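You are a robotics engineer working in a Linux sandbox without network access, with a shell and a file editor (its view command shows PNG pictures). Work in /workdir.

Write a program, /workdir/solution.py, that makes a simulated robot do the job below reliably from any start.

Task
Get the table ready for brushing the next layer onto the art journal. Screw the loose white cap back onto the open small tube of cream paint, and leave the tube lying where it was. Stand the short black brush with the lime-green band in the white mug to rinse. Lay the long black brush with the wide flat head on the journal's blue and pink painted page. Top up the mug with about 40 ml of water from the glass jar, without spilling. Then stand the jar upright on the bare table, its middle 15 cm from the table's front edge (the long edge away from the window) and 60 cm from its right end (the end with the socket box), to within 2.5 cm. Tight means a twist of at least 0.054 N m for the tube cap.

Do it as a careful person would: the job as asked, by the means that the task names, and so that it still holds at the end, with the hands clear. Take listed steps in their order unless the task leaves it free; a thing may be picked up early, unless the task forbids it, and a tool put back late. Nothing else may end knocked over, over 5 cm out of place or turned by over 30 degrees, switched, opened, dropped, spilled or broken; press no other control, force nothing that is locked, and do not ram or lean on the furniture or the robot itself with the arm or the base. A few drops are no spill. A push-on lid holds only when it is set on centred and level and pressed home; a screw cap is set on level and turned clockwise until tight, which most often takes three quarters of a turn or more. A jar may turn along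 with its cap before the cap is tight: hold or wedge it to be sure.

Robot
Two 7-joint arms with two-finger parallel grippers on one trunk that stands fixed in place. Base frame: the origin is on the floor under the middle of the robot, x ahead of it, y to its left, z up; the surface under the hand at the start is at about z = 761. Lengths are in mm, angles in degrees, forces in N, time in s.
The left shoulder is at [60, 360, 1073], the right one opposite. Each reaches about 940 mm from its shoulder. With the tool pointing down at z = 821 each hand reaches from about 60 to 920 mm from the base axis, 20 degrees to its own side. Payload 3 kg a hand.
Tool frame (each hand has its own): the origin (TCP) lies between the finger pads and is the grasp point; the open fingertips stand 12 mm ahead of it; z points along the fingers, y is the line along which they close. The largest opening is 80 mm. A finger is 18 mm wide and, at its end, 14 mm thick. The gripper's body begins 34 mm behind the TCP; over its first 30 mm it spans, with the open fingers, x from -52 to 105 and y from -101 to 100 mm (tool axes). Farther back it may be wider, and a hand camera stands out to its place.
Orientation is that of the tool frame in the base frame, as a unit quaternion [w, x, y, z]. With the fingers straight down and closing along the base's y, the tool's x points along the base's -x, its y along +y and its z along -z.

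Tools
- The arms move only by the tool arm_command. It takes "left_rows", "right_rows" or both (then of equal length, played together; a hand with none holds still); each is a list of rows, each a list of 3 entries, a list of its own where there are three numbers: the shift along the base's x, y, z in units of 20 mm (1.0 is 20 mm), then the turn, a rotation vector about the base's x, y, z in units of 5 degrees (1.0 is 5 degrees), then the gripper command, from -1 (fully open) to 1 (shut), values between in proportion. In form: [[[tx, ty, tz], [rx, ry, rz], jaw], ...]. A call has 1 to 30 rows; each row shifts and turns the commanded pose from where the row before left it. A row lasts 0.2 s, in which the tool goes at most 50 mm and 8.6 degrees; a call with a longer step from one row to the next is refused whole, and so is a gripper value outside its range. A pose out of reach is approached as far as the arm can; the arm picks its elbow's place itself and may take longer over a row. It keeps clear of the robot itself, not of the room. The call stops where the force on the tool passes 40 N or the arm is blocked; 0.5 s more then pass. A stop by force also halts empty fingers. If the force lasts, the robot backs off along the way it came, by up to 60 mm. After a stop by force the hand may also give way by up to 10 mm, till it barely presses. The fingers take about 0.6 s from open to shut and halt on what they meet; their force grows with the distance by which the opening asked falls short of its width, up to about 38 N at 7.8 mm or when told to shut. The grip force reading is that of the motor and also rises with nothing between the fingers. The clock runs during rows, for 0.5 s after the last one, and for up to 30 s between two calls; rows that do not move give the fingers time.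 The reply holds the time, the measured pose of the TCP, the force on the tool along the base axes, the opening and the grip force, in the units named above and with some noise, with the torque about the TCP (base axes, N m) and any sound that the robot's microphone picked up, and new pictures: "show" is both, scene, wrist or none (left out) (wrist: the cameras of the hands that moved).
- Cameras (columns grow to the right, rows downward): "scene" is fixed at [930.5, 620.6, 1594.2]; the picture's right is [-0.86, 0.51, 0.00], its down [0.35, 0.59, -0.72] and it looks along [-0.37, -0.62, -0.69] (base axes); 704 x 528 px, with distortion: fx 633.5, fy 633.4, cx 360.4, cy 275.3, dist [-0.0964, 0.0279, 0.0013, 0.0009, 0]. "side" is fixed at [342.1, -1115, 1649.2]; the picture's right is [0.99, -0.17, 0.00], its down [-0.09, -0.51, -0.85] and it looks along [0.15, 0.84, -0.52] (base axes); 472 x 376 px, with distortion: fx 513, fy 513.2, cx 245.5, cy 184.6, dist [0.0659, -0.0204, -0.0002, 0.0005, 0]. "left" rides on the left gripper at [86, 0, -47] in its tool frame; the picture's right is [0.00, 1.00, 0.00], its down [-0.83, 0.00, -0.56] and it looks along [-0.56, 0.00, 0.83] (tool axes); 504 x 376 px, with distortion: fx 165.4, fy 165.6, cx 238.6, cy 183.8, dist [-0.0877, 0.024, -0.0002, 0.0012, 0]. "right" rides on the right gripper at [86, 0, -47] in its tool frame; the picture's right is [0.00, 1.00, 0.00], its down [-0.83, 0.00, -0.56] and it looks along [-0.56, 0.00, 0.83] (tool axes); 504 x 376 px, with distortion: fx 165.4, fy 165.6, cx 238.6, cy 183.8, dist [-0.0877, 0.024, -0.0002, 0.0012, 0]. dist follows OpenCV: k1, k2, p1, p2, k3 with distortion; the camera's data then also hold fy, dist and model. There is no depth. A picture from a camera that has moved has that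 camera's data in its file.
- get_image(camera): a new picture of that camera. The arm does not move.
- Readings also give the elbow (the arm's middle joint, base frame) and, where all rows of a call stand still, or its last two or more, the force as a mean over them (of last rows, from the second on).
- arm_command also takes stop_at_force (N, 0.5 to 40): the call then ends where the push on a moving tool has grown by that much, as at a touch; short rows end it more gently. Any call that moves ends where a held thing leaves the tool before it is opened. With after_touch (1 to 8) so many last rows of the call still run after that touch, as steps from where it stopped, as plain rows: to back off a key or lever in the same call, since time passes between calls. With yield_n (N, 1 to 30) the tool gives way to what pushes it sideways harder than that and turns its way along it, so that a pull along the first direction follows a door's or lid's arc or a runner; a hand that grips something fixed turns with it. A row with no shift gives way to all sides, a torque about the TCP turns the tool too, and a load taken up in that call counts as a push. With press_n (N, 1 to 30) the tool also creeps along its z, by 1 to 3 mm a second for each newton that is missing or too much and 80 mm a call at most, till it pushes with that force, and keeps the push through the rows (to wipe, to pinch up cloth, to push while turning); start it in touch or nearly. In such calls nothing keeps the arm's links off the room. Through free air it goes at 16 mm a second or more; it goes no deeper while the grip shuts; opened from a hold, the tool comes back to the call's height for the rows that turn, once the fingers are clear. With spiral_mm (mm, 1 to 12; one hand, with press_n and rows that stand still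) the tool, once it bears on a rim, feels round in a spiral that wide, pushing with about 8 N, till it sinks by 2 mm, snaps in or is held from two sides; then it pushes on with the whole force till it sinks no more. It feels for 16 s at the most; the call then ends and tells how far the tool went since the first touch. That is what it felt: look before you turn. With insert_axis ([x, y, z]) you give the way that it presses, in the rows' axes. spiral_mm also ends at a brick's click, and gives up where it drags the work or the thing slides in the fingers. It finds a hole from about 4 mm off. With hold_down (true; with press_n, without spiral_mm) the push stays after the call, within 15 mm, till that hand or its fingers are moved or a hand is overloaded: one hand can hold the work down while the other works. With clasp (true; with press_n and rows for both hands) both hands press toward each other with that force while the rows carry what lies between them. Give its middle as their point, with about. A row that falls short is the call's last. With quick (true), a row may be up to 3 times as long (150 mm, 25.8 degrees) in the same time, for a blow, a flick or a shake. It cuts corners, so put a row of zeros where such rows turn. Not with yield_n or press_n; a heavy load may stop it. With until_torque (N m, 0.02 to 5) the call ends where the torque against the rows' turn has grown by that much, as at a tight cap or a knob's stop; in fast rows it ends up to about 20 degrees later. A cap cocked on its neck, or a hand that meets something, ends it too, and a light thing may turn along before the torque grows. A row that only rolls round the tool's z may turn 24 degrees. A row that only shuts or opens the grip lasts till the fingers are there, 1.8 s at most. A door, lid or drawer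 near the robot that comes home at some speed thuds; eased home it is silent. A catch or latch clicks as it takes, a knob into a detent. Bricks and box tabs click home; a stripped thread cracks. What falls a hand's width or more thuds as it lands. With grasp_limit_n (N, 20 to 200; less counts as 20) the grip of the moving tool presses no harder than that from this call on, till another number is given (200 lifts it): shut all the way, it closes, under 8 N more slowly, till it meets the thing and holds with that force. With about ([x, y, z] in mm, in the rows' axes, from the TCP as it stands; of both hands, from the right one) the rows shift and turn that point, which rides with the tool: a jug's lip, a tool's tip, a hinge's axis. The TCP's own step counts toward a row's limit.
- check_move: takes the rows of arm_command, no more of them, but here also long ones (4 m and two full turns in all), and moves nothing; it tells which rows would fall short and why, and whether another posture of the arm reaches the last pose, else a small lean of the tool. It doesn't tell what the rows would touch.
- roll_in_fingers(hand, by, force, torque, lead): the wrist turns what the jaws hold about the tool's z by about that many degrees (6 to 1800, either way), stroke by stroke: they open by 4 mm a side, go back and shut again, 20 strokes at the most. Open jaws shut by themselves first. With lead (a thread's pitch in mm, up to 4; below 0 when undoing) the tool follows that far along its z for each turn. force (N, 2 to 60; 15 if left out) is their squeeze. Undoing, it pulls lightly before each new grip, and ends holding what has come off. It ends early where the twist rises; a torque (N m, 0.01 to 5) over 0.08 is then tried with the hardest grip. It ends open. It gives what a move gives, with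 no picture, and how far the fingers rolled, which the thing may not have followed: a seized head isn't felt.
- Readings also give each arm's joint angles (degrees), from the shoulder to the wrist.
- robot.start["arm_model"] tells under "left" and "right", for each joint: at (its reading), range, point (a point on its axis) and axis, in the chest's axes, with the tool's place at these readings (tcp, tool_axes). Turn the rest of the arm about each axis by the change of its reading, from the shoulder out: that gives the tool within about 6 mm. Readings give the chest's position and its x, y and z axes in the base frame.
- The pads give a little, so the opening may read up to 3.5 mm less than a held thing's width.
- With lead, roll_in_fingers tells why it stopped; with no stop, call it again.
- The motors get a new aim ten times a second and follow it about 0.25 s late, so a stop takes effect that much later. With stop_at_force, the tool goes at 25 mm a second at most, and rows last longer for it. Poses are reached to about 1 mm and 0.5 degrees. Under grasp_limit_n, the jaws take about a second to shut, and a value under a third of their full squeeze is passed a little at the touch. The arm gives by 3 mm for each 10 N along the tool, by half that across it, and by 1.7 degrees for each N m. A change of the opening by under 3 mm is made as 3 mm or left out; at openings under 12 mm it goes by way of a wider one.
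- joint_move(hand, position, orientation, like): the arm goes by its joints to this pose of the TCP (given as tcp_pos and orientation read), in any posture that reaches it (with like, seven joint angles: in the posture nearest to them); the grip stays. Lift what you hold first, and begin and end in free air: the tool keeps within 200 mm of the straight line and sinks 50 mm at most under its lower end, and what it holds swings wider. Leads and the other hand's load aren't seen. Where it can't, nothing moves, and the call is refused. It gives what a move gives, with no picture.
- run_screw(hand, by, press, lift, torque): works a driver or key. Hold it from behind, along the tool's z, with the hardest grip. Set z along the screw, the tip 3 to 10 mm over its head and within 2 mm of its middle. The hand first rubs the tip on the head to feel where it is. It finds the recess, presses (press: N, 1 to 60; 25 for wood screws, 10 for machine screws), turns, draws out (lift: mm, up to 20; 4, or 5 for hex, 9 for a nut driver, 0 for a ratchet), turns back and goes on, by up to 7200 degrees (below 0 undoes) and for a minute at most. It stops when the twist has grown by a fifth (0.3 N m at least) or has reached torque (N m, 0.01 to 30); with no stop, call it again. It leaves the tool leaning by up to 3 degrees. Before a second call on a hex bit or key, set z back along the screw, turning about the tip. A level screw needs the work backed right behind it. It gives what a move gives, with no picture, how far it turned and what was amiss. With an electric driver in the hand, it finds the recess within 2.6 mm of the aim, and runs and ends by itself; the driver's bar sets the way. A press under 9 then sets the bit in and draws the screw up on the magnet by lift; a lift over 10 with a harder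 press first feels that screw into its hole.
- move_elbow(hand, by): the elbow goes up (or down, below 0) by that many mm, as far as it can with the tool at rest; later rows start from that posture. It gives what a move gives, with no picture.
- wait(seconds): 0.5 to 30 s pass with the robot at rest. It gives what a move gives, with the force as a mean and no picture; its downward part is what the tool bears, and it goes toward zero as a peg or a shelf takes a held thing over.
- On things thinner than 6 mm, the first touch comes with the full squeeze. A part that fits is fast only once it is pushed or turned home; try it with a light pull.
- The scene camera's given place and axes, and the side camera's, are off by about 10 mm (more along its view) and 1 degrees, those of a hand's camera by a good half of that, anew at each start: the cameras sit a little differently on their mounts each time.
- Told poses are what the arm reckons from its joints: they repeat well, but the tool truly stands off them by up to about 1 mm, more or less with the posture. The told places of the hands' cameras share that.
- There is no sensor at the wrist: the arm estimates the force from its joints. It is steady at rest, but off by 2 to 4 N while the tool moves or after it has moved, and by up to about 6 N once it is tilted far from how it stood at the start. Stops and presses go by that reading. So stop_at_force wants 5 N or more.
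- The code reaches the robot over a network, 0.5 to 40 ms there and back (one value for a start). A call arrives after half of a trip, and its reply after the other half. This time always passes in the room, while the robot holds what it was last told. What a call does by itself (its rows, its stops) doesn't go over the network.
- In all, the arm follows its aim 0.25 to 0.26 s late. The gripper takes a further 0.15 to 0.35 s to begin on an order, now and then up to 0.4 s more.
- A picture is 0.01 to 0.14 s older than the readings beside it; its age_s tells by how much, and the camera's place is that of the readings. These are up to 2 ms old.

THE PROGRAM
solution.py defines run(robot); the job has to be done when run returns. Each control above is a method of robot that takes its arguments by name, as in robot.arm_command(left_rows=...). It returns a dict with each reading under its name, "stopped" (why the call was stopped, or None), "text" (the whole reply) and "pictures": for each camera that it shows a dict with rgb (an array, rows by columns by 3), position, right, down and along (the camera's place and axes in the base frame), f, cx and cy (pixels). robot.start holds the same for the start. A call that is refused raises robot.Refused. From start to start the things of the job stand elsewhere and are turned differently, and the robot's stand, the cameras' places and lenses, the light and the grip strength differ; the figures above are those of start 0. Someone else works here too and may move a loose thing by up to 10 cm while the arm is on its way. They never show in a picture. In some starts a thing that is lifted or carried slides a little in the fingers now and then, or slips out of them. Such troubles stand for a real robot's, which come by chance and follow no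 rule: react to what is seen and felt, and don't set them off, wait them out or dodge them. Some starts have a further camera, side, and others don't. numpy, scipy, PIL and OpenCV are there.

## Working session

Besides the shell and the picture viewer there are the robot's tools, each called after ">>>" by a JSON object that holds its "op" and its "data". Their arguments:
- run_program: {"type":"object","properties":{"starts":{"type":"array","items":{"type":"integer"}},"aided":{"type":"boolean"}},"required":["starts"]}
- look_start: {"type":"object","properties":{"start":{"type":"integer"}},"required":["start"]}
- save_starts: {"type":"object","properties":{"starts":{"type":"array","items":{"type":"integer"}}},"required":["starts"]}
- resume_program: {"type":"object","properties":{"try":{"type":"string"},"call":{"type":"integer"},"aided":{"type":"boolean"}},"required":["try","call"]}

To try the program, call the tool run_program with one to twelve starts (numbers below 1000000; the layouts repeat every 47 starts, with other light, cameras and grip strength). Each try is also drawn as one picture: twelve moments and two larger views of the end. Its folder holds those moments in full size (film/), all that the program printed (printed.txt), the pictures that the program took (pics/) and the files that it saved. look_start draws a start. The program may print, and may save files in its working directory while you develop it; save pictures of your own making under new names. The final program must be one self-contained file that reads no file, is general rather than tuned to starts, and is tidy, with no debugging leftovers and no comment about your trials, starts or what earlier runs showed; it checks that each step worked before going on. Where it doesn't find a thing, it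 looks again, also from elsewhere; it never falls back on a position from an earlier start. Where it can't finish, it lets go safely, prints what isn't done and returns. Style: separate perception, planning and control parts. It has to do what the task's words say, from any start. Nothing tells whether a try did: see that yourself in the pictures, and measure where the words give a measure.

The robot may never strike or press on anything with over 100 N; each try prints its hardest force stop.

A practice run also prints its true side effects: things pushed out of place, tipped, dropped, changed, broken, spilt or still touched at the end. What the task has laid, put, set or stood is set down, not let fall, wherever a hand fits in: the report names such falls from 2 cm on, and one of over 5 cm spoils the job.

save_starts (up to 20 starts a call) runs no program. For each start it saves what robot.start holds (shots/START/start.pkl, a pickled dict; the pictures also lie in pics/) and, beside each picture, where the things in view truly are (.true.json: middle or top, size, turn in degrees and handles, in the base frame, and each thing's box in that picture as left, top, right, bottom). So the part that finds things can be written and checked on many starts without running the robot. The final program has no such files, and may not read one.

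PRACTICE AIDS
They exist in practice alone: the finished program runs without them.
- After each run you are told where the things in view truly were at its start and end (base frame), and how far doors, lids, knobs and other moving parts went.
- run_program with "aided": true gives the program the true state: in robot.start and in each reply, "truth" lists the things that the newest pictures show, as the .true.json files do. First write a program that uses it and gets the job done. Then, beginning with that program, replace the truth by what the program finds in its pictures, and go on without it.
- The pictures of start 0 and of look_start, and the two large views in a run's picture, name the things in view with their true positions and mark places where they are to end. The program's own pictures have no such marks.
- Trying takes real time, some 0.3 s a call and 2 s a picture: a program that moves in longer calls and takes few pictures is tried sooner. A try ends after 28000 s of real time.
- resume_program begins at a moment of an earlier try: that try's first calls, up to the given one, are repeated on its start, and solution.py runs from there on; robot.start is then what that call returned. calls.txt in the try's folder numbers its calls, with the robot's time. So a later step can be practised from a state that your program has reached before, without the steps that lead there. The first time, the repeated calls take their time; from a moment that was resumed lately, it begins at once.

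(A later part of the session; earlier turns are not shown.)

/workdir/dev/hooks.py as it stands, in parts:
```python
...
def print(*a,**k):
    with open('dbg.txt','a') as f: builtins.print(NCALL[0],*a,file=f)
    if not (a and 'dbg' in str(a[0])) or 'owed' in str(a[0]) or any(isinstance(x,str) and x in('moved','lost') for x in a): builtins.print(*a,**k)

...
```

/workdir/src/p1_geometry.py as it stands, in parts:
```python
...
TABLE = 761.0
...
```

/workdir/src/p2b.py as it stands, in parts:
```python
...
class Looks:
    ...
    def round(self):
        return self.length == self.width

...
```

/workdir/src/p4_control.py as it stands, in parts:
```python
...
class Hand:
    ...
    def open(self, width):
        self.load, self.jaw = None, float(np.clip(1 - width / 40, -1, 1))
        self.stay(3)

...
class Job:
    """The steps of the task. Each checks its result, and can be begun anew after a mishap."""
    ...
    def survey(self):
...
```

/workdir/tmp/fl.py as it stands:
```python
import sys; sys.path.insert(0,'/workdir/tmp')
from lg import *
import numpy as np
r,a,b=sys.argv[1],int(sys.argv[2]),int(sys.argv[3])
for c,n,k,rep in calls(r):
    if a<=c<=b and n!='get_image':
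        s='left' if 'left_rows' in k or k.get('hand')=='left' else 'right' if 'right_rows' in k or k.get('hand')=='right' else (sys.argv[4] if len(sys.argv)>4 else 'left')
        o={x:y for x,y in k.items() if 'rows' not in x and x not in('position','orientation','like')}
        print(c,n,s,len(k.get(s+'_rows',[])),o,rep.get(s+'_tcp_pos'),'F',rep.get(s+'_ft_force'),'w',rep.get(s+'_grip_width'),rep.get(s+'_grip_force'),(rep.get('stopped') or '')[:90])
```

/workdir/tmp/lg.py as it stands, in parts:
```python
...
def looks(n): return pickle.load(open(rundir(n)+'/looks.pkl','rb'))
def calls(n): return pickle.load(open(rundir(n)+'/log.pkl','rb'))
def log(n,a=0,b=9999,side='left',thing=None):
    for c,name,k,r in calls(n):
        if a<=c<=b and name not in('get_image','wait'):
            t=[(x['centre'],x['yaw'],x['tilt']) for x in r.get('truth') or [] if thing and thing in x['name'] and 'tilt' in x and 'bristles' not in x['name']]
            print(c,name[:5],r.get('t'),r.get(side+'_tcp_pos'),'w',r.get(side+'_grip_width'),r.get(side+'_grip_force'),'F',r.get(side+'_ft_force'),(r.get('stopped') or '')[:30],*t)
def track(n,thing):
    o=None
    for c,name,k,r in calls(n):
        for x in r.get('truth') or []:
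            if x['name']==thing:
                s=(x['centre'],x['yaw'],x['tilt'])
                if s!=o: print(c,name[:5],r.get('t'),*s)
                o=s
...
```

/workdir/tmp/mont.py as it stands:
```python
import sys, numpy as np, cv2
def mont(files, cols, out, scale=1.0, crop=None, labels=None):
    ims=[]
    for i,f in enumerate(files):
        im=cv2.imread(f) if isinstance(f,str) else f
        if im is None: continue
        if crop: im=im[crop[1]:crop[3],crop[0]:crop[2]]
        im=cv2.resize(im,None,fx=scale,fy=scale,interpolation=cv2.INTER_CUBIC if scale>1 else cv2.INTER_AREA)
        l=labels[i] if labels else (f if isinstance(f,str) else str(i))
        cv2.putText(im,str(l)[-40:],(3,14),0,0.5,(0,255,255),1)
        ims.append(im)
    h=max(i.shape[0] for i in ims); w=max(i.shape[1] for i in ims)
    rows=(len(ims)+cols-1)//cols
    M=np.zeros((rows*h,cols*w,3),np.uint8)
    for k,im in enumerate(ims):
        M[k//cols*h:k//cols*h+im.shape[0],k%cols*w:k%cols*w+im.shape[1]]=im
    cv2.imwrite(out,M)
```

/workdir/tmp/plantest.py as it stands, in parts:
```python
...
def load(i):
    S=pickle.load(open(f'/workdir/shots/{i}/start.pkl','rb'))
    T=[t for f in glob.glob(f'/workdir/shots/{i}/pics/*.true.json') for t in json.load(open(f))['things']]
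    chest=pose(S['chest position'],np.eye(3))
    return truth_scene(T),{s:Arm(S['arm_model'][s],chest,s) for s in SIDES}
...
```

```bash
cd /workdir; grep -v "best_fit" runs/045_start151/dbg.txt | cut -c1-170 | sed -n 12,32p; echo; grep -v "best_fit" runs/045_start153/dbg.txt | cut -c1-170 | sed -n 9,30p; python - <<'E'
import sys; sys.path.insert(0,'tmp')
from lg import *
track('45_151','wide flat brush'); track('45_151','art journal'); track('45_153','lime-banded brush')
E
python tmp/fl.py 45_153 204 214 left | cut -c1-150; cat tmp/t65.py | head -40
```

```text
120   dbg pinch_brush shut right 5.1 17.4
135   dbg stand_short_brush feel right 0.2
153   dbg pinch_brush brush_grip long brush [110.   0.   0.   0.   0.] [-0.  0. -0.]
155   dbg reach_beside_brush feel right 3.1
156   dbg pinch_brush shut right 10.9 17.0
172   dbg lay_brush feel right 0.4
184   dbg lay_long_brush feel left 8.2
187   dbg follow relocate long brush moved Spot(x=741.1212022498394, y=81.37370549192595, yaw=28.63702227180235)
187 trouble: the long brush is not where it was put
243   dbg pinch_brush brush_grip long brush [110.   0.   0.   0.   0.] [-0.  0.  0.]
245   dbg reach_beside_brush feel left 4.2
246   dbg pinch_brush shut left 8.7 23.3
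262   dbg lay_brush feel left 0.4
273   dbg lay_long_brush feel left 4.2
291   dbg water_in_jar water_level 68.9
294   dbg water_in_jar water_level 69.1
297   dbg water_in_jar water_level 68.9
298   dbg owed 40.0 222.3
312   dbg fetch feel right 0.9
313   dbg fetch shut right 72.8 18.5
314   dbg fetch shut right 72.8 35.7

100   dbg put_tube_home feel left 2.0
117   dbg pinch_brush brush_grip short brush [152.  12. 180.   0.   0.] [-0.  1.  0.]
119   dbg reach_beside_brush feel right 5.7
121 trouble: the fingers did not get hold of the short brush
178   dbg pinch_brush brush_grip short brush [90.  0.  0.  0.  0.] [-0.  1.  0.]
180   dbg reach_beside_brush feel left 3.6
181   dbg pinch_brush shut left 6.6 23.1
190   dbg lay_brush feel left -0.3
209   dbg rake_in feel left 3.3
210   MOVED lime-banded brush [407.0, -251.0, 764.0] 0.0 -> [423.0, -191.0, 764.0] -43.0 call 210 hands [41.  6. 12.] [ -57. -279.  347.]
213   dbg follow relocate short brush moved Spot(x=426.04472285729054, y=-194.94803597364586, yaw=-42.743988864098824)
225   dbg pinch_brush brush_grip short brush [152. -12.   0.   0.   0.] [0. 0. 0.]
227   dbg reach_beside_brush feel right 2.6
228   dbg pinch_brush shut right 4.9 16.7
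243   dbg stand_short_brush feel right 0.2
261   dbg pinch_brush brush_grip long brush [110.   0.   0.   0.   0.] [-0.  0.  0.]
263   dbg reach_beside_brush feel right 3.6
264   dbg pinch_brush shut right 10.8 16.7
280   dbg lay_brush feel right 0.4
292   dbg lay_long_brush feel left 4.5
310   dbg water_in_jar water_level 65.5
313   dbg water_in_jar water_level 65.1
1 joint 2.0 [776.0, -218.0, 767.0] -170.0 1
156 arm_c 328.1 [776.0, -219.0, 767.0] -170.0 3
159 arm_c 330.9 [776.0, -219.0, 808.0] -170.0 3
160 arm_c 333.9 [763.0, -222.0, 1085.0] -170.0 3
161 joint 339.2 [632.0, 16.0, 1085.0] 28.0 3
162 wait 340.2 [632.0, 16.0, 1085.0] 29.0 3
164 arm_c 342.2 [706.0, 66.0, 909.0] 28.0 4
165 wait 343.2 [707.0, 66.0, 909.0] 28.0 4
167 arm_c 344.8 [707.0, 66.0, 819.0] 28.0 3
168 wait 345.9 [707.0, 66.0, 818.0] 28.0 3
170 arm_c 346.6 [707.0, 66.0, 818.0] 29.0 4
171 arm_c 348.8 [707.0, 66.0, 792.0] 29.0 3
172 arm_c 351.7 [707.0, 66.0, 779.0] 28.0 4
173 arm_c 353.3 [707.0, 67.0, 777.0] 28.0 0
182 arm_c 370.7 [735.0, 77.0, 777.0] 29.0 0
184 arm_c 374.4 [735.0, 77.0, 777.0] 29.0 1
245 arm_c 488.5 [736.0, 77.0, 777.0] 29.0 1
246 arm_c 490.5 [735.0, 78.0, 777.0] 29.0 29
249 arm_c 493.3 [735.0, 78.0, 817.0] 29.0 29
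250 arm_c 496.2 [698.0, 93.0, 1085.0] 29.0 29
251 joint 501.1 [711.0, 81.0, 1084.0] -152.0 29
254 arm_c 503.9 [725.0, 74.0, 907.0] -152.0 29
257 arm_c 506.6 [725.0, 75.0, 817.0] -152.0 29
260 arm_c 508.4 [726.0, 75.0, 817.0] -152.0 29
261 arm_c 510.5 [725.0, 75.0, 791.0] -152.0 29
262 arm_c 513.5 [725.0, 74.0, 777.0] -151.0 29
263 arm_c 515.0 [725.0, 76.0, 777.0] -151.0 42
273 arm_c 530.8 [729.0, 66.0, 782.0] -158.0 4
274 arm_c 533.0 [730.0, 66.0, 777.0] -159.0 1
1 joint 2.0 [717.0, 72.0, 766.0] -89.0 0
245 arm_c 488.5 [718.0, 71.0, 766.0] -89.0 0
246 arm_c 490.5 [719.0, 69.0, 766.0] -89.0 0
1 joint 1.9 [638.0, -71.0, 766.0] 1.0 1
119 arm_c 263.6 [638.0, -71.0, 766.0] 3.0 1
180 arm_c 385.1 [638.0, -73.0, 766.0] 3.0 1
181 arm_c 386.8 [639.0, -79.0, 766.0] 3.0 33
184 arm_c 389.5 [639.0, -79.0, 806.0] 3.0 33
185 arm_c 392.6 [616.0, -62.0, 1083.0] 3.0 33
186 joint 394.7 [407.0, -247.0, 1083.0] 0.0 33
187 arm_c 397.4 [405.0, -251.0, 896.0] 0.0 33
188 arm_c 398.3 [407.0, -251.0, 807.0] 0.0 33
189 arm_c 400.4 [407.0, -249.0, 780.0] 0.0 33
190 arm_c 403.3 [407.0, -250.0, 766.0] 0.0 32
191 arm_c 404.8 [407.0, -251.0, 764.0] 0.0 43
210 arm_c 438.3 [423.0, -191.0, 764.0] -43.0 43
231 arm_c 475.9 [424.0, -192.0, 804.0] -43.0 43
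232 arm_c 478.8 [423.0, -192.0, 1086.0] -44.0 43
233 joint 482.1 [708.0, -156.0, 1083.0] -103.0 60
234 wait 483.1 [707.0, -156.0, 1083.0] -103.0 60
236 arm_c 485.3 [926.0, -58.0, 958.0] -91.0 81
237 wait 486.3 [926.0, -57.0, 959.0] -91.0 81
239 arm_c 487.1 [926.0, -57.0, 959.0] -91.0 80
242 arm_c 493.2 [926.0, -81.0, 860.0] -92.0 80
243 arm_c 495.4 [926.0, -83.0, 852.0] -91.0 80
244 arm_c 496.9 [928.0, -80.0, 846.0] -92.0 66
204 arm_command left 5 {} [448.9, -244.7, 816.2] F [-2.1, -0.9, 4.3] w 79.4 0.1 
205 wait left 0 {'seconds': 0.5} [449.0, -244.5, 816.4] F [-1.9, -0.8, 4.1] w 79.4 0.0 
207 arm_command left 2 {} [447.2, -244.5, 795.6] F [-3.2, -0.6, 4.5] w 79.4 0.0 
208 arm_command left 1 {'stop_at_force': 5.0} [447.3, -244.4, 792.7] F [-3.5, -0.9, 5.1] w 79.4 0.0 
209 arm_command left 16 {'stop_at_force': 5.0} [447.6, -245.1, 775.6] F [-2.0, -0.3, 4.1] w 79.4 0.1 stopped in row 16 (left hand): the force on the t
210 arm_command left 19 {} [447.1, -169.2, 776.3] F [-1.0, -2.0, 3.4] w 79.4 0.0 
211 arm_command left 8 {} [447.4, -169.2, 886.3] F [-1.1, -0.5, 3.1] w 79.4 0.0 
212 wait left 0 {'seconds': 0.5} [447.4, -169.2, 886.3] F [-1.1, -0.4, 3.1] w 79.4 0.1 
214 arm_command left 10 {} [447.5, -169.3, 1091.9] F [-1.9, 0.6, -0.1] w 79.4 0.1 
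import sys; sys.path.insert(0,'/workdir/dev')
from pv import *
r,side,a,b=sys.argv[1],sys.argv[2],int(sys.argv[3]),int(sys.argv[4])
for c,n,k,rr in calls(r):
    if a<=c<=b and side+'_tcp_pos' in rr:
        R=Rotation.from_quat(np.roll(rr[side+'_orientation'],-1)).as_matrix(); p=np.array(rr[side+'_tcp_pos'])
        T={t['name']:t for t in rr.get('truth') or []}
        j=T.get('water jar'); m=T.get('rinsing mug')
        print(c,n[:5],len(k.get(side+'_rows',[])),p.round(),'z',R[:,2],'y',R[:,1],'w',rr[side+'_grip_width'],rr[side+'_grip_force'],'T',np.array(rr[side+'_wrist_torque'])@R[:,1], (R.T@(np.array(j['centre'])-p)).round(1) if j else '', j.get('tilt') if j else '', m['centre'] if m else '',(rr.get('stopped') or '')[:30])
```

```bash
cd /workdir; sed -n '/^def pouring_tilts/,/^def plan_jar_setting/p' src/p3_planning.py | head -60; grep -n "def jar_volume" -A22 src/*.py | cut -d- -f3-; python - <<'E'
import glob,re
import numpy as np
rows=[]
for d in sorted(glob.glob('runs/03[579]_*')+glob.glob('runs/04[0345]_*')):
    try: L=open(d+'/dbg.txt').read().split('\n')
    except: continue
    o=[[float(x) for x in l.split('owed')[1].split()[:2]] for l in L if 'owed' in l]
    if len(o)==2: rows.append((o[0][1],o[0][1]-o[1][1],int(d.split('start')[1])%47,d[5:]))
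rows.sort()
a=np.array([r[:2] for r in rows]); print(len(a),a[:,1].mean(),a[:,1].std())
for lo in range(160,280,15):
    m=(a[:,0]>=lo)&(a[:,0]<lo+15)
    if m.any(): print(lo,m.sum(),a[m,1].mean().round(1),a[m,1].std().round(1),np.sort(a[m,1]).round())
print([(r[3],round(r[0]),round(r[1])) for r in rows if r[1]>48 or r[1]<37])
E
```

```text
def pouring_tilts(volume, amount):
    """The tilt to start from, then one for each row of a brisk pour; a slow trickle would run down the glass."""
    rising, brim = np.array([-10, -4.5, 2.5]), brim_tilt(volume)
    envelope = np.r_[rising, [10.5] * int(amount / 6 + 1.5), rising[::-1]]
    peaks = np.arange(3, 10.6, 0.1)
    return min((brim + envelope.clip(None, peak) for peak in peaks), key=lambda tilts: abs(poured(volume, tilts) - amount))
src/p3_planning.py:754:def jar_volume(tilt, surface):
    """What the tilted jar holds below a level surface, given by its height over the middle of the base."""
    z = np.linspace(JAR_BORE[0][0], JAR_HEIGHT, 250)
    radius, tilt = np.interp(z, *np.transpose(JAR_BORE)), np.radians(max(tilt, 0.01))
    cut = ((z * np.cos(tilt) - surface) / np.sin(tilt) / radius).clip(-1, 1)
    return float((radius ** 2 * (np.arccos(cut) - cut * np.sqrt(1 - cut ** 2))).mean() * (z[-1] - z[0]) / 1000)


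def brimful(tilt):
    """What the jar holds at this tilt with the water just at the lip."""
    return jar_volume(tilt, JAR_HEIGHT * np.cos(np.radians(tilt)) - JAR_BORE[-1][1] * np.sin(np.radians(tilt)))


def brim_tilt(volume):
    return brentq(lambda tilt: brimful(tilt) - np.clip(volume, 15, brimful(15)), 10, 100)


def poured(volume, tilts):
    """What runs out while the jar goes through the tilts, one in each row; the flow grows with the square of the excess."""
    left = volume
    for tilt in tilts:
        excess = max(0.0, left - brimful(tilt) - WEIR_HOLDS_BACK)
        left -= excess - excess / (1 + WEIR_RATE * excess)
68 43.383823529411764 3.231445237320185
160 1 44.1 0.0 [44.]
175 15 43.0 3.1 [36. 41. 41. 41. 41. 42. 42. 42. 44. 44. 44. 44. 46. 48. 49.]
190 12 43.2 2.6 [37. 41. 41. 42. 42. 42. 44. 44. 44. 46. 46. 48.]
205 11 42.2 3.2 [37. 37. 41. 41. 41. 42. 42. 44. 46. 46. 48.]
220 16 43.7 3.3 [37. 39. 41. 42. 42. 42. 42. 42. 42. 44. 46. 46. 46. 48. 49. 49.]
235 12 43.9 2.7 [39. 41. 42. 42. 44. 44. 44. 44. 44. 44. 46. 51.]
250 1 52.6 0.0 [53.]
[('043_start116', 183, 36), ('035_start61', 185, 49), ('039_start124', 227, 49), ('035_start67', 234, 49), ('040_start112', 238, 51), ('045_start142', 260, 53)]
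```

```bash
cd /workdir; cat dev/replay.py; sed -n 1,50p dev/pv.py; grep -i "level\|owed\|held_jar" runs/045_start142/dbg.txt | cut -c1-120
```

```text
import sys,pickle,glob,os,importlib.util
os.environ['OMP_NUM_THREADS']='1'
sys.path.insert(0,'/workdir/tmp')
from lg import *
run=sys.argv[1]; log=calls(run); pics={l['call']:l for l in looks(run)}
sh=f"/workdir/shots/{run.split('_')[1]}/start.pkl"
class R:
    class Refused(Exception): pass
    start=pickle.load(open(sh if os.path.exists(sh) else glob.glob('/workdir/shots/*/start.pkl')[0],'rb')); i=0
    def __getattr__(s,n):
        def f(**k):
            c,name,kk,r=log[s.i]; s.i+=1
            if name!=n: print('diverged at',c,name,n); os._exit(0)
            return r|({'pictures':{pics[c]['side']:pics[c]['pic']}} if c in pics else {})
        return f
spec=importlib.util.spec_from_file_location('solution','/workdir/solution.py'); m=importlib.util.module_from_spec(spec); sys.modules['solution']=m; spec.loader.exec_module(m)
os.chdir('/tmp'); m.run(R())
import sys,pickle,os,time,glob,warnings
os.environ['OMP_NUM_THREADS']='1'; os.environ['OPENBLAS_NUM_THREADS']='1'
sys.path.insert(0,'/workdir/tmp')
from lg import looks,calls,rundir,index,sheet
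from mont import mont
__name__='pv'; sys.modules.setdefault('pv',sys.modules.get('pv'))
for f in ['p1_geometry.py']+sorted(os.path.basename(x) for x in glob.glob('/workdir/src/p2?.py')):
    exec(compile(open('/workdir/src/'+f).read(),f,'exec'))
exec(compile(open('/workdir/src/p3_planning.py').read(),'p3','exec')); exec(open('/workdir/dev/truthscene.py').read())
np.set_printoptions(linewidth=220,suppress=True,precision=2)
RUNS=['15_5','17_11','17_16','17_30','23_47','23_49','23_54','23_56','23_60','23_66']
class Set:
    def __init__(s,run,fresh=False):
        s.run=run; s.L=looks(run); s.cams={'left':Camera(),'right':Camera()}
        f=f'/workdir/tmp/cal_{run}.pkl'
        if os.path.exists(f) and not fresh:
            d=pickle.load(open(f,'rb')); s.table=d['table']
            for k in s.cams: s.cams[k].mount,s.cams[k].cast=d[k]
        else:
            V=[s.view(i) for i in range(11)]; calibrate(V); balance_colours(V); s.table=761
            pickle.dump({'table':s.table}|{k:(c.mount,c.cast) for k,c in s.cams.items()},open(f,'wb'))
        s.log=calls(run)
    def view(s,i):
        l=s.L[i]; return View(s.cams[l['side']],l['pic'],l['pose'],l['width'])
    def survey(s): return [s.view(i) for i in range(11)]
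    def truth(s,i):
        T={}
        for c,n,k,r in s.log:
            if c>s.L[i]['call']: break
            for t in r.get('truth') or []:
                n=t['name']
                if n=='tube cap' and not(33<max(t['size'])<40 and min(t['size'])>17 and sorted(t['size'])[1]>33): continue
                T[n]=t
        return T
    def spots(s,i=10): return spots_from_truth(list(s.truth(i).values()))
    def where(s,*names): return [i for i,l in enumerate(s.L) if all(n in l['where'] for n in names)]
def show(x): return np.ascontiguousarray(np.nan_to_num(np.exp(x[...,:3])-12).clip(0,255).astype(np.uint8)[...,::-1])
def bgr(v): return np.ascontiguousarray((np.exp(v.raw)-12).clip(0,255).astype(np.uint8)[...,::-1])
def top(x): return np.ascontiguousarray(x[::-1,::-1])
def heat(x,lo,hi): return cv2.applyColorMap((np.nan_to_num((x-lo)/(hi-lo)).clip(0,1)*255).astype(np.uint8),cv2.COLORMAP_TURBO)
def crop(v,points,size=200,margin=1.25,draw=()):
    uv=v.project(np.asarray(points,float).reshape(-1,3)); uv=uv[np.isfinite(uv[:,0])]
    if not len(uv): return np.zeros((size,size,3),np.uint8)
    c=(uv.max(0)+uv.min(0))/2; h=min(260,max(8,np.ptp(uv,axis=0).max()/2*margin)); k=size/2/h
    M=np.array([[k,0,size/2-k*c[0]],[0,k,size/2-k*c[1]]]); im=cv2.warpAffine(bgr(v),M,(size,size),flags=cv2.INTER_CUBIC)
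    for pts,col in draw:
        for p in v.project(np.asarray(pts,float).reshape(-1,3)):
            if np.isfinite(p[0]) and abs(p).max()<2000: cv2.circle(im,tuple(np.rint((M@[*p,1])).astype(int).tolist()),1,col,-1)
    return im
M1='/workdir/tmp/m1.png'
205   dbg water_in_jar water_level 79.8
208   dbg water_in_jar water_level 79.8
211   dbg water_in_jar water_level 78.4
212   dbg owed 40.0 259.6
231   dbg check_jar find_held_jar [ 1.  -1.9 -1.8]
235   dbg check_jar find_held_jar [ 0.3 -0.2  0.2]
238   dbg check_jar find_held_jar [0.3 0.5 0.1]
246   dbg put_jar_at_goal find_held_jar [-0.5  0.2  0.4]
271   dbg water_in_jar water_level 64.3
274   dbg water_in_jar water_level 64.2
277   dbg water_in_jar water_level 64.6
278   dbg owed -12.6 207.0
```

```bash
cd /workdir; mkdir -p tmp/scenes; cat > dev/grab.py <<'E'
import sys,pickle,glob,os,importlib.util
os.environ['OMP_NUM_THREADS']='1'; os.environ['OPENBLAS_NUM_THREADS']='1'
sys.path.insert(0,'/workdir/tmp')
from lg import *
run=sys.argv[1]; log=calls(run); pics={l['call']:l for l in looks(run)}
class R:
    class Refused(Exception): pass
    start=pickle.load(open('/workdir/shots/0/start.pkl','rb')); i=0
    def __getattr__(s,n):
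        def f(**k):
            c,name,kk,r=log[s.i]; s.i+=1
            if name!=n: print('diverged at',c,name,n); os._exit(0)
            return r|({'pictures':{pics[c]['side']:pics[c]['pic']}} if c in pics else {})
        return f
src=''.join(open('/workdir/src/'+f).read() for f in 'p1_geometry.py p2a.py p2b.py p2c.py p2d.py p3_planning.py p4_control.py'.split())
exec(compile(src,'sol','exec'))
job=Job(R()); job.survey(); s=job.scene
pickle.dump(dict(things={k:(v.x,v.y,v.yaw) for k,v in s.things.items()},clutter=s.clutter,goal=(s.jar_goal.x,s.jar_goal.y,s.jar_goal.yaw),table=TABLE),open(f'/workdir/tmp/scenes/{int(run.split("_")[1])%47}.pkl','wb'))
E
python - <<'E' > tmp/runlist.txt
import glob
best={}
for d in sorted(glob.glob('/workdir/runs/03[79]_*')+glob.glob('/workdir/runs/04[035]_*')):
    r,s=d.split('/')[-1].split('_start'); best[int(s)%47]=f'{int(r)}_{s}'
print('\n'.join(best.values()))
E
wc -l tmp/runlist.txt; time (cat tmp/runlist.txt | xargs -P2 -n1 python dev/grab.py); ls tmp/scenes | wc -l
```

```text
34 tmp/runlist.txt
0Traceback (most recent call last):
  File "/workdir/dev/grab.py", line 18, in <module>
    pickle.dump(dict(things={k:(v.x,v.y,v.yaw) for k,v in s.things.items()},clutter=s.clutter,goal=(s.jar_goal.x,s.jar_goal.y,s.jar_goal.yaw),table=TABLE),open(f'/workdir/tmp/scenes/{int(run.split("_")[1])%47}.pkl','wb'))
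                                                                                                                                                                                           ^^^^^^^^^
AttributeError: 'function' object has no attribute 'split'
Traceback (most recent call last):
  File "/workdir/dev/grab.py", line 18, in <module>
    pickle.dump(dict(things={k:(v.x,v.y,v.yaw) for k,v in s.things.items()},clutter=s.clutter,goal=(s.jar_goal.x,s.jar_goal.y,s.jar_goal.yaw),table=TABLE),open(f'/workdir/tmp/scenes/{int(run.split("_")[1])%47}.pkl','wb'))
                                                                                                                                                                                           ^^^^^^^^^
AttributeError: 'function' object has no attribute 'split'
Traceback (most recent call last):
  File "/workdir/dev/grab.py", line 18, in <module>
    pickle.dump(dict(things={k:(v.x,v.y,v.yaw) for k,v in s.things.items()},clutter=s.clutter,goal=(s.jar_goal.x,s.jar_goal.y,s.jar_goal.yaw),table=TABLE),open(f'/workdir/tmp/scenes/{int(run.split("_")[1])%47}.pkl','wb'))
                                                                                                                                                                                           ^^^^^^^^^
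AttributeError: 'function' object has no attribute 'split'
Traceback (most recent call last):
  File "/workdir/dev/grab.py", line 18, in <module>
    pickle.dump(dict(things={k:(v.x,v.y,v.yaw) for k,v in s.things.items()},clutter=s.clutter,goal=(s.jar_goal.x,s.jar_goal.y,s.jar_goal.yaw),table=TABLE),open(f'/workdir/tmp/scenes/{int(run.split("_")[1])%47}.pkl','wb'))
                                                                                                                                                                                           ^^^^^^^^^
AttributeError: 'function' object has no attribute 'split'
Traceback (most recent call last):
  File "/workdir/dev/grab.py", line 18, in <module>
    pickle.dump(dict(things={k:(v.x,v.y,v.yaw) for k,v in s.things.items()},clutter=s.clutter,goal=(s.jar_goal.x,s.jar_goal.y,s.jar_goal.yaw),table=TABLE),open(f'/workdir/tmp/scenes/{int(run.split("_")[1])%47}.pkl','wb'))
                                                                                                                                                                                           ^^^^^^^^^
AttributeError: 'function' object has no attribute 'split'
Traceback (most recent call last):
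  File "/workdir/dev/grab.py", line 18, in <module>
    pickle.dump(dict(things={k:(v.x,v.y,v.yaw) for k,v in s.things.items()},clutter=s.clutter,goal=(s.jar_goal.x,s.jar_goal.y,s.jar_goal.yaw),table=TABLE),open(f'/workdir/tmp/scenes/{int(run.split("_")[1])%47}.pkl','wb'))
                                                                                                                                                                                           ^^^^^^^^^
AttributeError: 'function' object has no attribute 'split'
Traceback (most recent call last):
  File "/workdir/dev/grab.py", line 18, in <module>
    pickle.dump(dict(things={k:(v.x,v.y,v.yaw) for k,v in s.things.items()},clutter=s.clutter,goal=(s.jar_goal.x,s.jar_goal.y,s.jar_goal.yaw),table=TABLE),open(f'/workdir/tmp/scenes/{int(run.split("_")[1])%47}.pkl','wb'))
                                                                                                                                                                                           ^^^^^^^^^
AttributeError: 'function' object has no attribute 'split'
Traceback (most recent call last):
  File "/workdir/dev/grab.py", line 18, in <module>
    pickle.dump(dict(things={k:(v.x,v.y,v.yaw) for k,v in s.things.items()},clutter=s.clutter,goal=(s.jar_goal.x,s.jar_goal.y,s.jar_goal.yaw),table=TABLE),open(f'/workdir/tmp/scenes/{int(run.split("_")[1])%47}.pkl','wb'))
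                                                                                                                                                                                           ^^^^^^^^^
AttributeError: 'function' object has no attribute 'split'
Traceback (most recent call last):
  File "/workdir/dev/grab.py", line 18, in <module>
    pickle.dump(dict(things={k:(v.x,v.y,v.yaw) for k,v in s.things.items()},clutter=s.clutter,goal=(s.jar_goal.x,s.jar_goal.y,s.jar_goal.yaw),table=TABLE),open(f'/workdir/tmp/scenes/{int(run.split("_")[1])%47}.pkl','wb'))
                                                                                                                                                                                           ^^^^^^^^^
AttributeError: 'function' object has no attribute 'split'
Traceback (most recent call last):
  File "/workdir/dev/grab.py", line 18, in <module>
    pickle.dump(dict(things={k:(v.x,v.y,v.yaw) for k,v in s.things.items()},clutter=s.clutter,goal=(s.jar_goal.x,s.jar_goal.y,s.jar_goal.yaw),table=TABLE),open(f'/workdir/tmp/scenes/{int(run.split("_")[1])%47}.pkl','wb'))
                                                                                                                                                                                           ^^^^^^^^^
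AttributeError: 'function' object has no attribute 'split'
Traceback (most recent call last):
  File "/workdir/dev/grab.py", line 18, in <module>
    pickle.dump(dict(things={k:(v.x,v.y,v.yaw) for k,v in s.things.items()},clutter=s.clutter,goal=(s.jar_goal.x,s.jar_goal.y,s.jar_goal.yaw),table=TABLE),open(f'/workdir/tmp/scenes/{int(run.split("_")[1])%47}.pkl','wb'))
                                                                                                                                                                                           ^^^^^^^^^
AttributeError: 'function' object has no attribute 'split'
Traceback (most recent call last):
  File "/workdir/dev/grab.py", line 18, in <module>
    pickle.dump(dict(things={k:(v.x,v.y,v.yaw) for k,v in s.things.items()},clutter=s.clutter,goal=(s.jar_goal.x,s.jar_goal.y,s.jar_goal.yaw),table=TABLE),open(f'/workdir/tmp/scenes/{int(run.split("_")[1])%47}.pkl','wb'))
                                                                                                                                                                                           ^^^^^^^^^
AttributeError: 'function' object has no attribute 'split'
Traceback (most recent call last):
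  File "/workdir/dev/grab.py", line 18, in <module>
    pickle.dump(dict(things={k:(v.x,v.y,v.yaw) for k,v in s.things.items()},clutter=s.clutter,goal=(s.jar_goal.x,s.jar_goal.y,s.jar_goal.yaw),table=TABLE),open(f'/workdir/tmp/scenes/{int(run.split("_")[1])%47}.pkl','wb'))
                                                                                                                                                                                           ^^^^^^^^^
AttributeError: 'function' object has no attribute 'split'
Traceback (most recent call last):
  File "/workdir/dev/grab.py", line 18, in <module>
    pickle.dump(dict(things={k:(v.x,v.y,v.yaw) for k,v in s.things.items()},clutter=s.clutter,goal=(s.jar_goal.x,s.jar_goal.y,s.jar_goal.yaw),table=TABLE),open(f'/workdir/tmp/scenes/{int(run.split("_")[1])%47}.pkl','wb'))
                                                                                                                                                                                           ^^^^^^^^^
AttributeError: 'function' object has no attribute 'split'
Traceback (most recent call last):
  File "/workdir/dev/grab.py", line 18, in <module>
    pickle.dump(dict(things={k:(v.x,v.y,v.yaw) for k,v in s.things.items()},clutter=s.clutter,goal=(s.jar_goal.x,s.jar_goal.y,s.jar_goal.yaw),table=TABLE),open(f'/workdir/tmp/scenes/{int(run.split("_")[1])%47}.pkl','wb'))
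                                                                                                                                                                                           ^^^^^^^^^
AttributeError: 'function' object has no attribute 'split'
Traceback (most recent call last):
  File "/workdir/dev/grab.py", line 18, in <module>
    pickle.dump(dict(things={k:(v.x,v.y,v.yaw) for k,v in s.things.items()},clutter=s.clutter,goal=(s.jar_goal.x,s.jar_goal.y,s.jar_goal.yaw),table=TABLE),open(f'/workdir/tmp/scenes/{int(run.split("_")[1])%47}.pkl','wb'))
                                                                                                                                                                                           ^^^^^^^^^
AttributeError: 'function' object has no attribute 'split'
Traceback (most recent call last):
  File "/workdir/dev/grab.py", line 18, in <module>
    pickle.dump(dict(things={k:(v.x,v.y,v.yaw) for k,v in s.things.items()},clutter=s.clutter,goal=(s.jar_goal.x,s.jar_goal.y,s.jar_goal.yaw),table=TABLE),open(f'/workdir/tmp/scenes/{int(run.split("_")[1])%47}.pkl','wb'))
                                                                                                                                                                                           ^^^^^^^^^
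AttributeError: 'function' object has no attribute 'split'
Traceback (most recent call last):
  File "/workdir/dev/grab.py", line 18, in <module>
    pickle.dump(dict(things={k:(v.x,v.y,v.yaw) for k,v in s.things.items()},clutter=s.clutter,goal=(s.jar_goal.x,s.jar_goal.y,s.jar_goal.yaw),table=TABLE),open(f'/workdir/tmp/scenes/{int(run.split("_")[1])%47}.pkl','wb'))
                                                                                                                                                                                           ^^^^^^^^^
AttributeError: 'function' object has no attribute 'split'
Traceback (most recent call last):
  File "/workdir/dev/grab.py", line 18, in <module>
    pickle.dump(dict(things={k:(v.x,v.y,v.yaw) for k,v in s.things.items()},clutter=s.clutter,goal=(s.jar_goal.x,s.jar_goal.y,s.jar_goal.yaw),table=TABLE),open(f'/workdir/tmp/scenes/{int(run.split("_")[1])%47}.pkl','wb'))
                                                                                                                                                                                           ^^^^^^^^^
AttributeError: 'function' object has no attribute 'split'
Traceback (most recent call last):
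  File "/workdir/dev/grab.py", line 18, in <module>
    pickle.dump(dict(things={k:(v.x,v.y,v.yaw) for k,v in s.things.items()},clutter=s.clutter,goal=(s.jar_goal.x,s.jar_goal.y,s.jar_goal.yaw),table=TABLE),open(f'/workdir/tmp/scenes/{int(run.split("_")[1])%47}.pkl','wb'))
                                                                                                                                                                                           ^^^^^^^^^
AttributeError: 'function' object has no attribute 'split'
Traceback (most recent call last):
  File "/workdir/dev/grab.py", line 18, in <module>
    pickle.dump(dict(things={k:(v.x,v.y,v.yaw) for k,v in s.things.items()},clutter=s.clutter,goal=(s.jar_goal.x,s.jar_goal.y,s.jar_goal.yaw),table=TABLE),open(f'/workdir/tmp/scenes/{int(run.split("_")[1])%47}.pkl','wb'))
                                                                                                                                                                                           ^^^^^^^^^
AttributeError: 'function' object has no attribute 'split'
Traceback (most recent call last):
  File "/workdir/dev/grab.py", line 18, in <module>
    pickle.dump(dict(things={k:(v.x,v.y,v.yaw) for k,v in s.things.items()},clutter=s.clutter,goal=(s.jar_goal.x,s.jar_goal.y,s.jar_goal.yaw),table=TABLE),open(f'/workdir/tmp/scenes/{int(run.split("_")[1])%47}.pkl','wb'))
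                                                                                                                                                                                           ^^^^^^^^^
AttributeError: 'function' object has no attribute 'split'
Traceback (most recent call last):
  File "/workdir/dev/grab.py", line 18, in <module>
    pickle.dump(dict(things={k:(v.x,v.y,v.yaw) for k,v in s.things.items()},clutter=s.clutter,goal=(s.jar_goal.x,s.jar_goal.y,s.jar_goal.yaw),table=TABLE),open(f'/workdir/tmp/scenes/{int(run.split("_")[1])%47}.pkl','wb'))
                                                                                                                                                                                           ^^^^^^^^^
AttributeError: 'function' object has no attribute 'split'
Traceback (most recent call last):
  File "/workdir/dev/grab.py", line 18, in <module>
    pickle.dump(dict(things={k:(v.x,v.y,v.yaw) for k,v in s.things.items()},clutter=s.clutter,goal=(s.jar_goal.x,s.jar_goal.y,s.jar_goal.yaw),table=TABLE),open(f'/workdir/tmp/scenes/{int(run.split("_")[1])%47}.pkl','wb'))
                                                                                                                                                                                           ^^^^^^^^^
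AttributeError: 'function' object has no attribute 'split'
Traceback (most recent call last):
  File "/workdir/dev/grab.py", line 18, in <module>
    pickle.dump(dict(things={k:(v.x,v.y,v.yaw) for k,v in s.things.items()},clutter=s.clutter,goal=(s.jar_goal.x,s.jar_goal.y,s.jar_goal.yaw),table=TABLE),open(f'/workdir/tmp/scenes/{int(run.split("_")[1])%47}.pkl','wb'))
                                                                                                                                                                                           ^^^^^^^^^
AttributeError: 'function' object has no attribute 'split'
Traceback (most recent call last):
  File "/workdir/dev/grab.py", line 18, in <module>
    pickle.dump(dict(things={k:(v.x,v.y,v.yaw) for k,v in s.things.items()},clutter=s.clutter,goal=(s.jar_goal.x,s.jar_goal.y,s.jar_goal.yaw),table=TABLE),open(f'/workdir/tmp/scenes/{int(run.split("_")[1])%47}.pkl','wb'))
                                                                                                                                                                                           ^^^^^^^^^
AttributeError: 'function' object has no attribute 'split'
Traceback (most recent call last):
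  File "/workdir/dev/grab.py", line 18, in <module>
    pickle.dump(dict(things={k:(v.x,v.y,v.yaw) for k,v in s.things.items()},clutter=s.clutter,goal=(s.jar_goal.x,s.jar_goal.y,s.jar_goal.yaw),table=TABLE),open(f'/workdir/tmp/scenes/{int(run.split("_")[1])%47}.pkl','wb'))
                                                                                                                                                                                           ^^^^^^^^^
AttributeError: 'function' object has no attribute 'split'
Traceback (most recent call last):
  File "/workdir/dev/grab.py", line 18, in <module>
    pickle.dump(dict(things={k:(v.x,v.y,v.yaw) for k,v in s.things.items()},clutter=s.clutter,goal=(s.jar_goal.x,s.jar_goal.y,s.jar_goal.yaw),table=TABLE),open(f'/workdir/tmp/scenes/{int(run.split("_")[1])%47}.pkl','wb'))
                                                                                                                                                                                           ^^^^^^^^^
AttributeError: 'function' object has no attribute 'split'
Traceback (most recent call last):
  File "/workdir/dev/grab.py", line 18, in <module>
    pickle.dump(dict(things={k:(v.x,v.y,v.yaw) for k,v in s.things.items()},clutter=s.clutter,goal=(s.jar_goal.x,s.jar_goal.y,s.jar_goal.yaw),table=TABLE),open(f'/workdir/tmp/scenes/{int(run.split("_")[1])%47}.pkl','wb'))
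                                                                                                                                                                                           ^^^^^^^^^
AttributeError: 'function' object has no attribute 'split'
Traceback (most recent call last):
  File "/workdir/dev/grab.py", line 18, in <module>
    pickle.dump(dict(things={k:(v.x,v.y,v.yaw) for k,v in s.things.items()},clutter=s.clutter,goal=(s.jar_goal.x,s.jar_goal.y,s.jar_goal.yaw),table=TABLE),open(f'/workdir/tmp/scenes/{int(run.split("_")[1])%47}.pkl','wb'))
                                                                                                                                                                                           ^^^^^^^^^
AttributeError: 'function' object has no attribute 'split'
Traceback (most recent call last):
  File "/workdir/dev/grab.py", line 18, in <module>
    pickle.dump(dict(things={k:(v.x,v.y,v.yaw) for k,v in s.things.items()},clutter=s.clutter,goal=(s.jar_goal.x,s.jar_goal.y,s.jar_goal.yaw),table=TABLE),open(f'/workdir/tmp/scenes/{int(run.split("_")[1])%47}.pkl','wb'))
                                                                                                                                                                                           ^^^^^^^^^
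AttributeError: 'function' object has no attribute 'split'
Traceback (most recent call last):
  File "/workdir/dev/grab.py", line 18, in <module>
    pickle.dump(dict(things={k:(v.x,v.y,v.yaw) for k,v in s.things.items()},clutter=s.clutter,goal=(s.jar_goal.x,s.jar_goal.y,s.jar_goal.yaw),table=TABLE),open(f'/workdir/tmp/scenes/{int(run.split("_")[1])%47}.pkl','wb'))
                                                                                                                                                                                           ^^^^^^^^^
AttributeError: 'function' object has no attribute 'split'
Traceback (most recent call last):
  File "/workdir/dev/grab.py", line 18, in <module>
    pickle.dump(dict(things={k:(v.x,v.y,v.yaw) for k,v in s.things.items()},clutter=s.clutter,goal=(s.jar_goal.x,s.jar_goal.y,s.jar_goal.yaw),table=TABLE),open(f'/workdir/tmp/scenes/{int(run.split("_")[1])%47}.pkl','wb'))
                                                                                                                                                                                           ^^^^^^^^^
AttributeError: 'function' object has no attribute 'split'
Traceback (most recent call last):
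  File "/workdir/dev/grab.py", line 18, in <module>
    pickle.dump(dict(things={k:(v.x,v.y,v.yaw) for k,v in s.things.items()},clutter=s.clutter,goal=(s.jar_goal.x,s.jar_goal.y,s.jar_goal.yaw),table=TABLE),open(f'/workdir/tmp/scenes/{int(run.split("_")[1])%47}.pkl','wb'))
                                                                                                                                                                                           ^^^^^^^^^
AttributeError: 'function' object has no attribute 'split'

real	6m18.495s
user	12m14.538s
sys	0m13.499s
```

```bash
cd /workdir; sed -i 's/int(run.split("_")\[1\])/int(sys.argv[1].split("_")[1])/' dev/grab.py; python dev/grab.py 45_153 2>&1 | tail -3 && ls tmp/scenes && time (cat tmp/runlist.txt | xargs -P2 -n1 python dev/grab.py 2>&1 | tail -3); ls tmp/scenes | wc -l; sed -n '/^def with_sequel/,/^def plan_cap_grip/p' src/p3_planning.py | head -30; sed -n '/^def rate_leaning_sides/,/^def plan_standing/p' src/p3_planning.py
```

```text
12.pkl
34
def with_sequel(routes, kind_of, sequel):
    """The route that is cheapest together with the one that the sequel, a planner, finds to follow it."""
    best, tried = None, set()
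    for route in sorted(routes, key=lambda route: route.cost):
        if kind_of(route) in tried:
            continue
        if len(tried) > (12 if best else 40) or best and route.cost + 1 > best.cost:
            break
        tried.add(kind_of(route))
        following = sequel(route)
        if following and (best is None or route.cost + following.cost < best.cost):
            best = replace(route, cost=route.cost + following.cost)
    return best


def posture_kind(route, stage):
    return route.side, *np.degrees(route.postures[stage]) // 20


def waiting_pose(scene):
    """Where the right hand waits with the cap, low over the bare table."""
    return pose([scene.jar_goal.x + 25, -190, TABLE + 55], tool_axes(40))


def neck_viewpoints(neck):
    """Tool poses from which the camera sees the upright neck past the held cap."""
    axes = tool_axes(CAPPING_YAW + np.array([-60.0, 55, 0]))
    return pose(neck - axes @ [30.0, 0, 34], axes)


def rate_leaning_sides(arms, scene, count=12):
    relief = Relief(scene, ["jar", "short brush"])
    routes = pouring_routes(arms, scene, relief, size=300)
    if routes:
        return leaning_costs(scene, routes, count)
    fetched = replace(scene, things=scene.things | {"jar": scene.jar_goal})
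    return (leaning_costs(scene, fetching_routes(arms, scene, relief), count)
            + leaning_costs(scene, pouring_routes(arms, fetched, relief, size=300), count))


def backed_off(grips):
    return shifted(grips, UP * 15 - 52 * grips[..., :3, 2])


def plan_jar_setting(arm, scene, start, posture, in_jar, goal):
    """Carries the jar from where the hand is to the goal, upright and as low as it can."""
    yaw, bow, lift = combinations(np.arange(-180.0, 180, 15), [0.0, -120, 120], JAR_LIFTS)
    jar = start @ np.linalg.inv(in_jar)
    level = pose(jar[:3, 3] * [1, 1, 0] + UP * (TABLE + lift)[:, None], turn(UP, yaw_of(jar[:3, 0]))) @ in_jar
    finals = pose(goal.point(TABLE), turn(UP, yaw)) @ in_jar
    above = shifted(finals, UP * lift[:, None])
    midway = shifted(between(level, above, 0.5), bow[:, None] * unit(np.cross(UP, goal.point(0.0) - jar[:3, 3])))
    clear = backed_off(finals)
    poses = {"start": np.tile(start, (len(yaw), 1, 1)), "level": level, "midway": midway, "above": above, "final": finals,
             "clear": clear, "away": shifted(clear, UP * 95)}
    cost = np.linalg.norm(difference(level, finals)[1], axis=1) / 180 + np.abs(bow) / 200 + lift / 100
    load = np.tile(carried(np.linalg.inv(in_jar), JAR_SHELL), (len(yaw), 1, 1))
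    options = Options(arm, poses, cost, 80, "final", load, ("level", "midway", "above", "final"))
    return cheapest([feasible_routes(options, Relief(scene, ["jar"]), posture, size=72)])


def jar_volume(tilt, surface):
    """What the tilted jar holds below a level surface, given by its height over the middle of the base."""
    z = np.linspace(JAR_BORE[0][0], JAR_HEIGHT, 250)
    radius, tilt = np.interp(z, *np.transpose(JAR_BORE)), np.radians(max(tilt, 0.01))
    cut = ((z * np.cos(tilt) - surface) / np.sin(tilt) / radius).clip(-1, 1)
    return float((radius ** 2 * (np.arccos(cut) - cut * np.sqrt(1 - cut ** 2))).mean() * (z[-1] - z[0]) / 1000)


def brimful(tilt):
    """What the jar holds at this tilt with the water just at the lip."""
    return jar_volume(tilt, JAR_HEIGHT * np.cos(np.radians(tilt)) - JAR_BORE[-1][1] * np.sin(np.radians(tilt)))


def brim_tilt(volume):
    return brentq(lambda tilt: brimful(tilt) - np.clip(volume, 15, brimful(15)), 10, 100)


def poured(volume, tilts):
    """What runs out while the jar goes through the tilts, one in each row; the flow grows with the square of the excess."""
    left = volume
    for tilt in tilts:
        excess = max(0.0, left - brimful(tilt) - WEIR_HOLDS_BACK)
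        left -= excess - excess / (1 + WEIR_RATE * excess)
    return volume - left


def tilt_shortfall(volume, tilts, amount):
    """By how much the jar, giving way between the pads, has tipped less than the hand if only this amount ran out."""
    lags = np.arange(0, 5.01, 0.1)
    return next((lag for lag in lags if poured(volume, tilts - lag) <= amount), lags[-1])


def pouring_tilts(volume, amount):
    """The tilt to start from, then one for each row of a brisk pour; a slow trickle would run down the glass."""
    rising, brim = np.array([-10, -4.5, 2.5]), brim_tilt(volume)
    envelope = np.r_[rising, [10.5] * int(amount / 6 + 1.5), rising[::-1]]
    peaks = np.arange(3, 10.6, 0.1)
    return min((brim + envelope.clip(None, peak) for peak in peaks), key=lambda tilts: abs(poured(volume, tilts) - amount))
real	6m12.093s
user	12m2.312s
sys	0m13.197s
```

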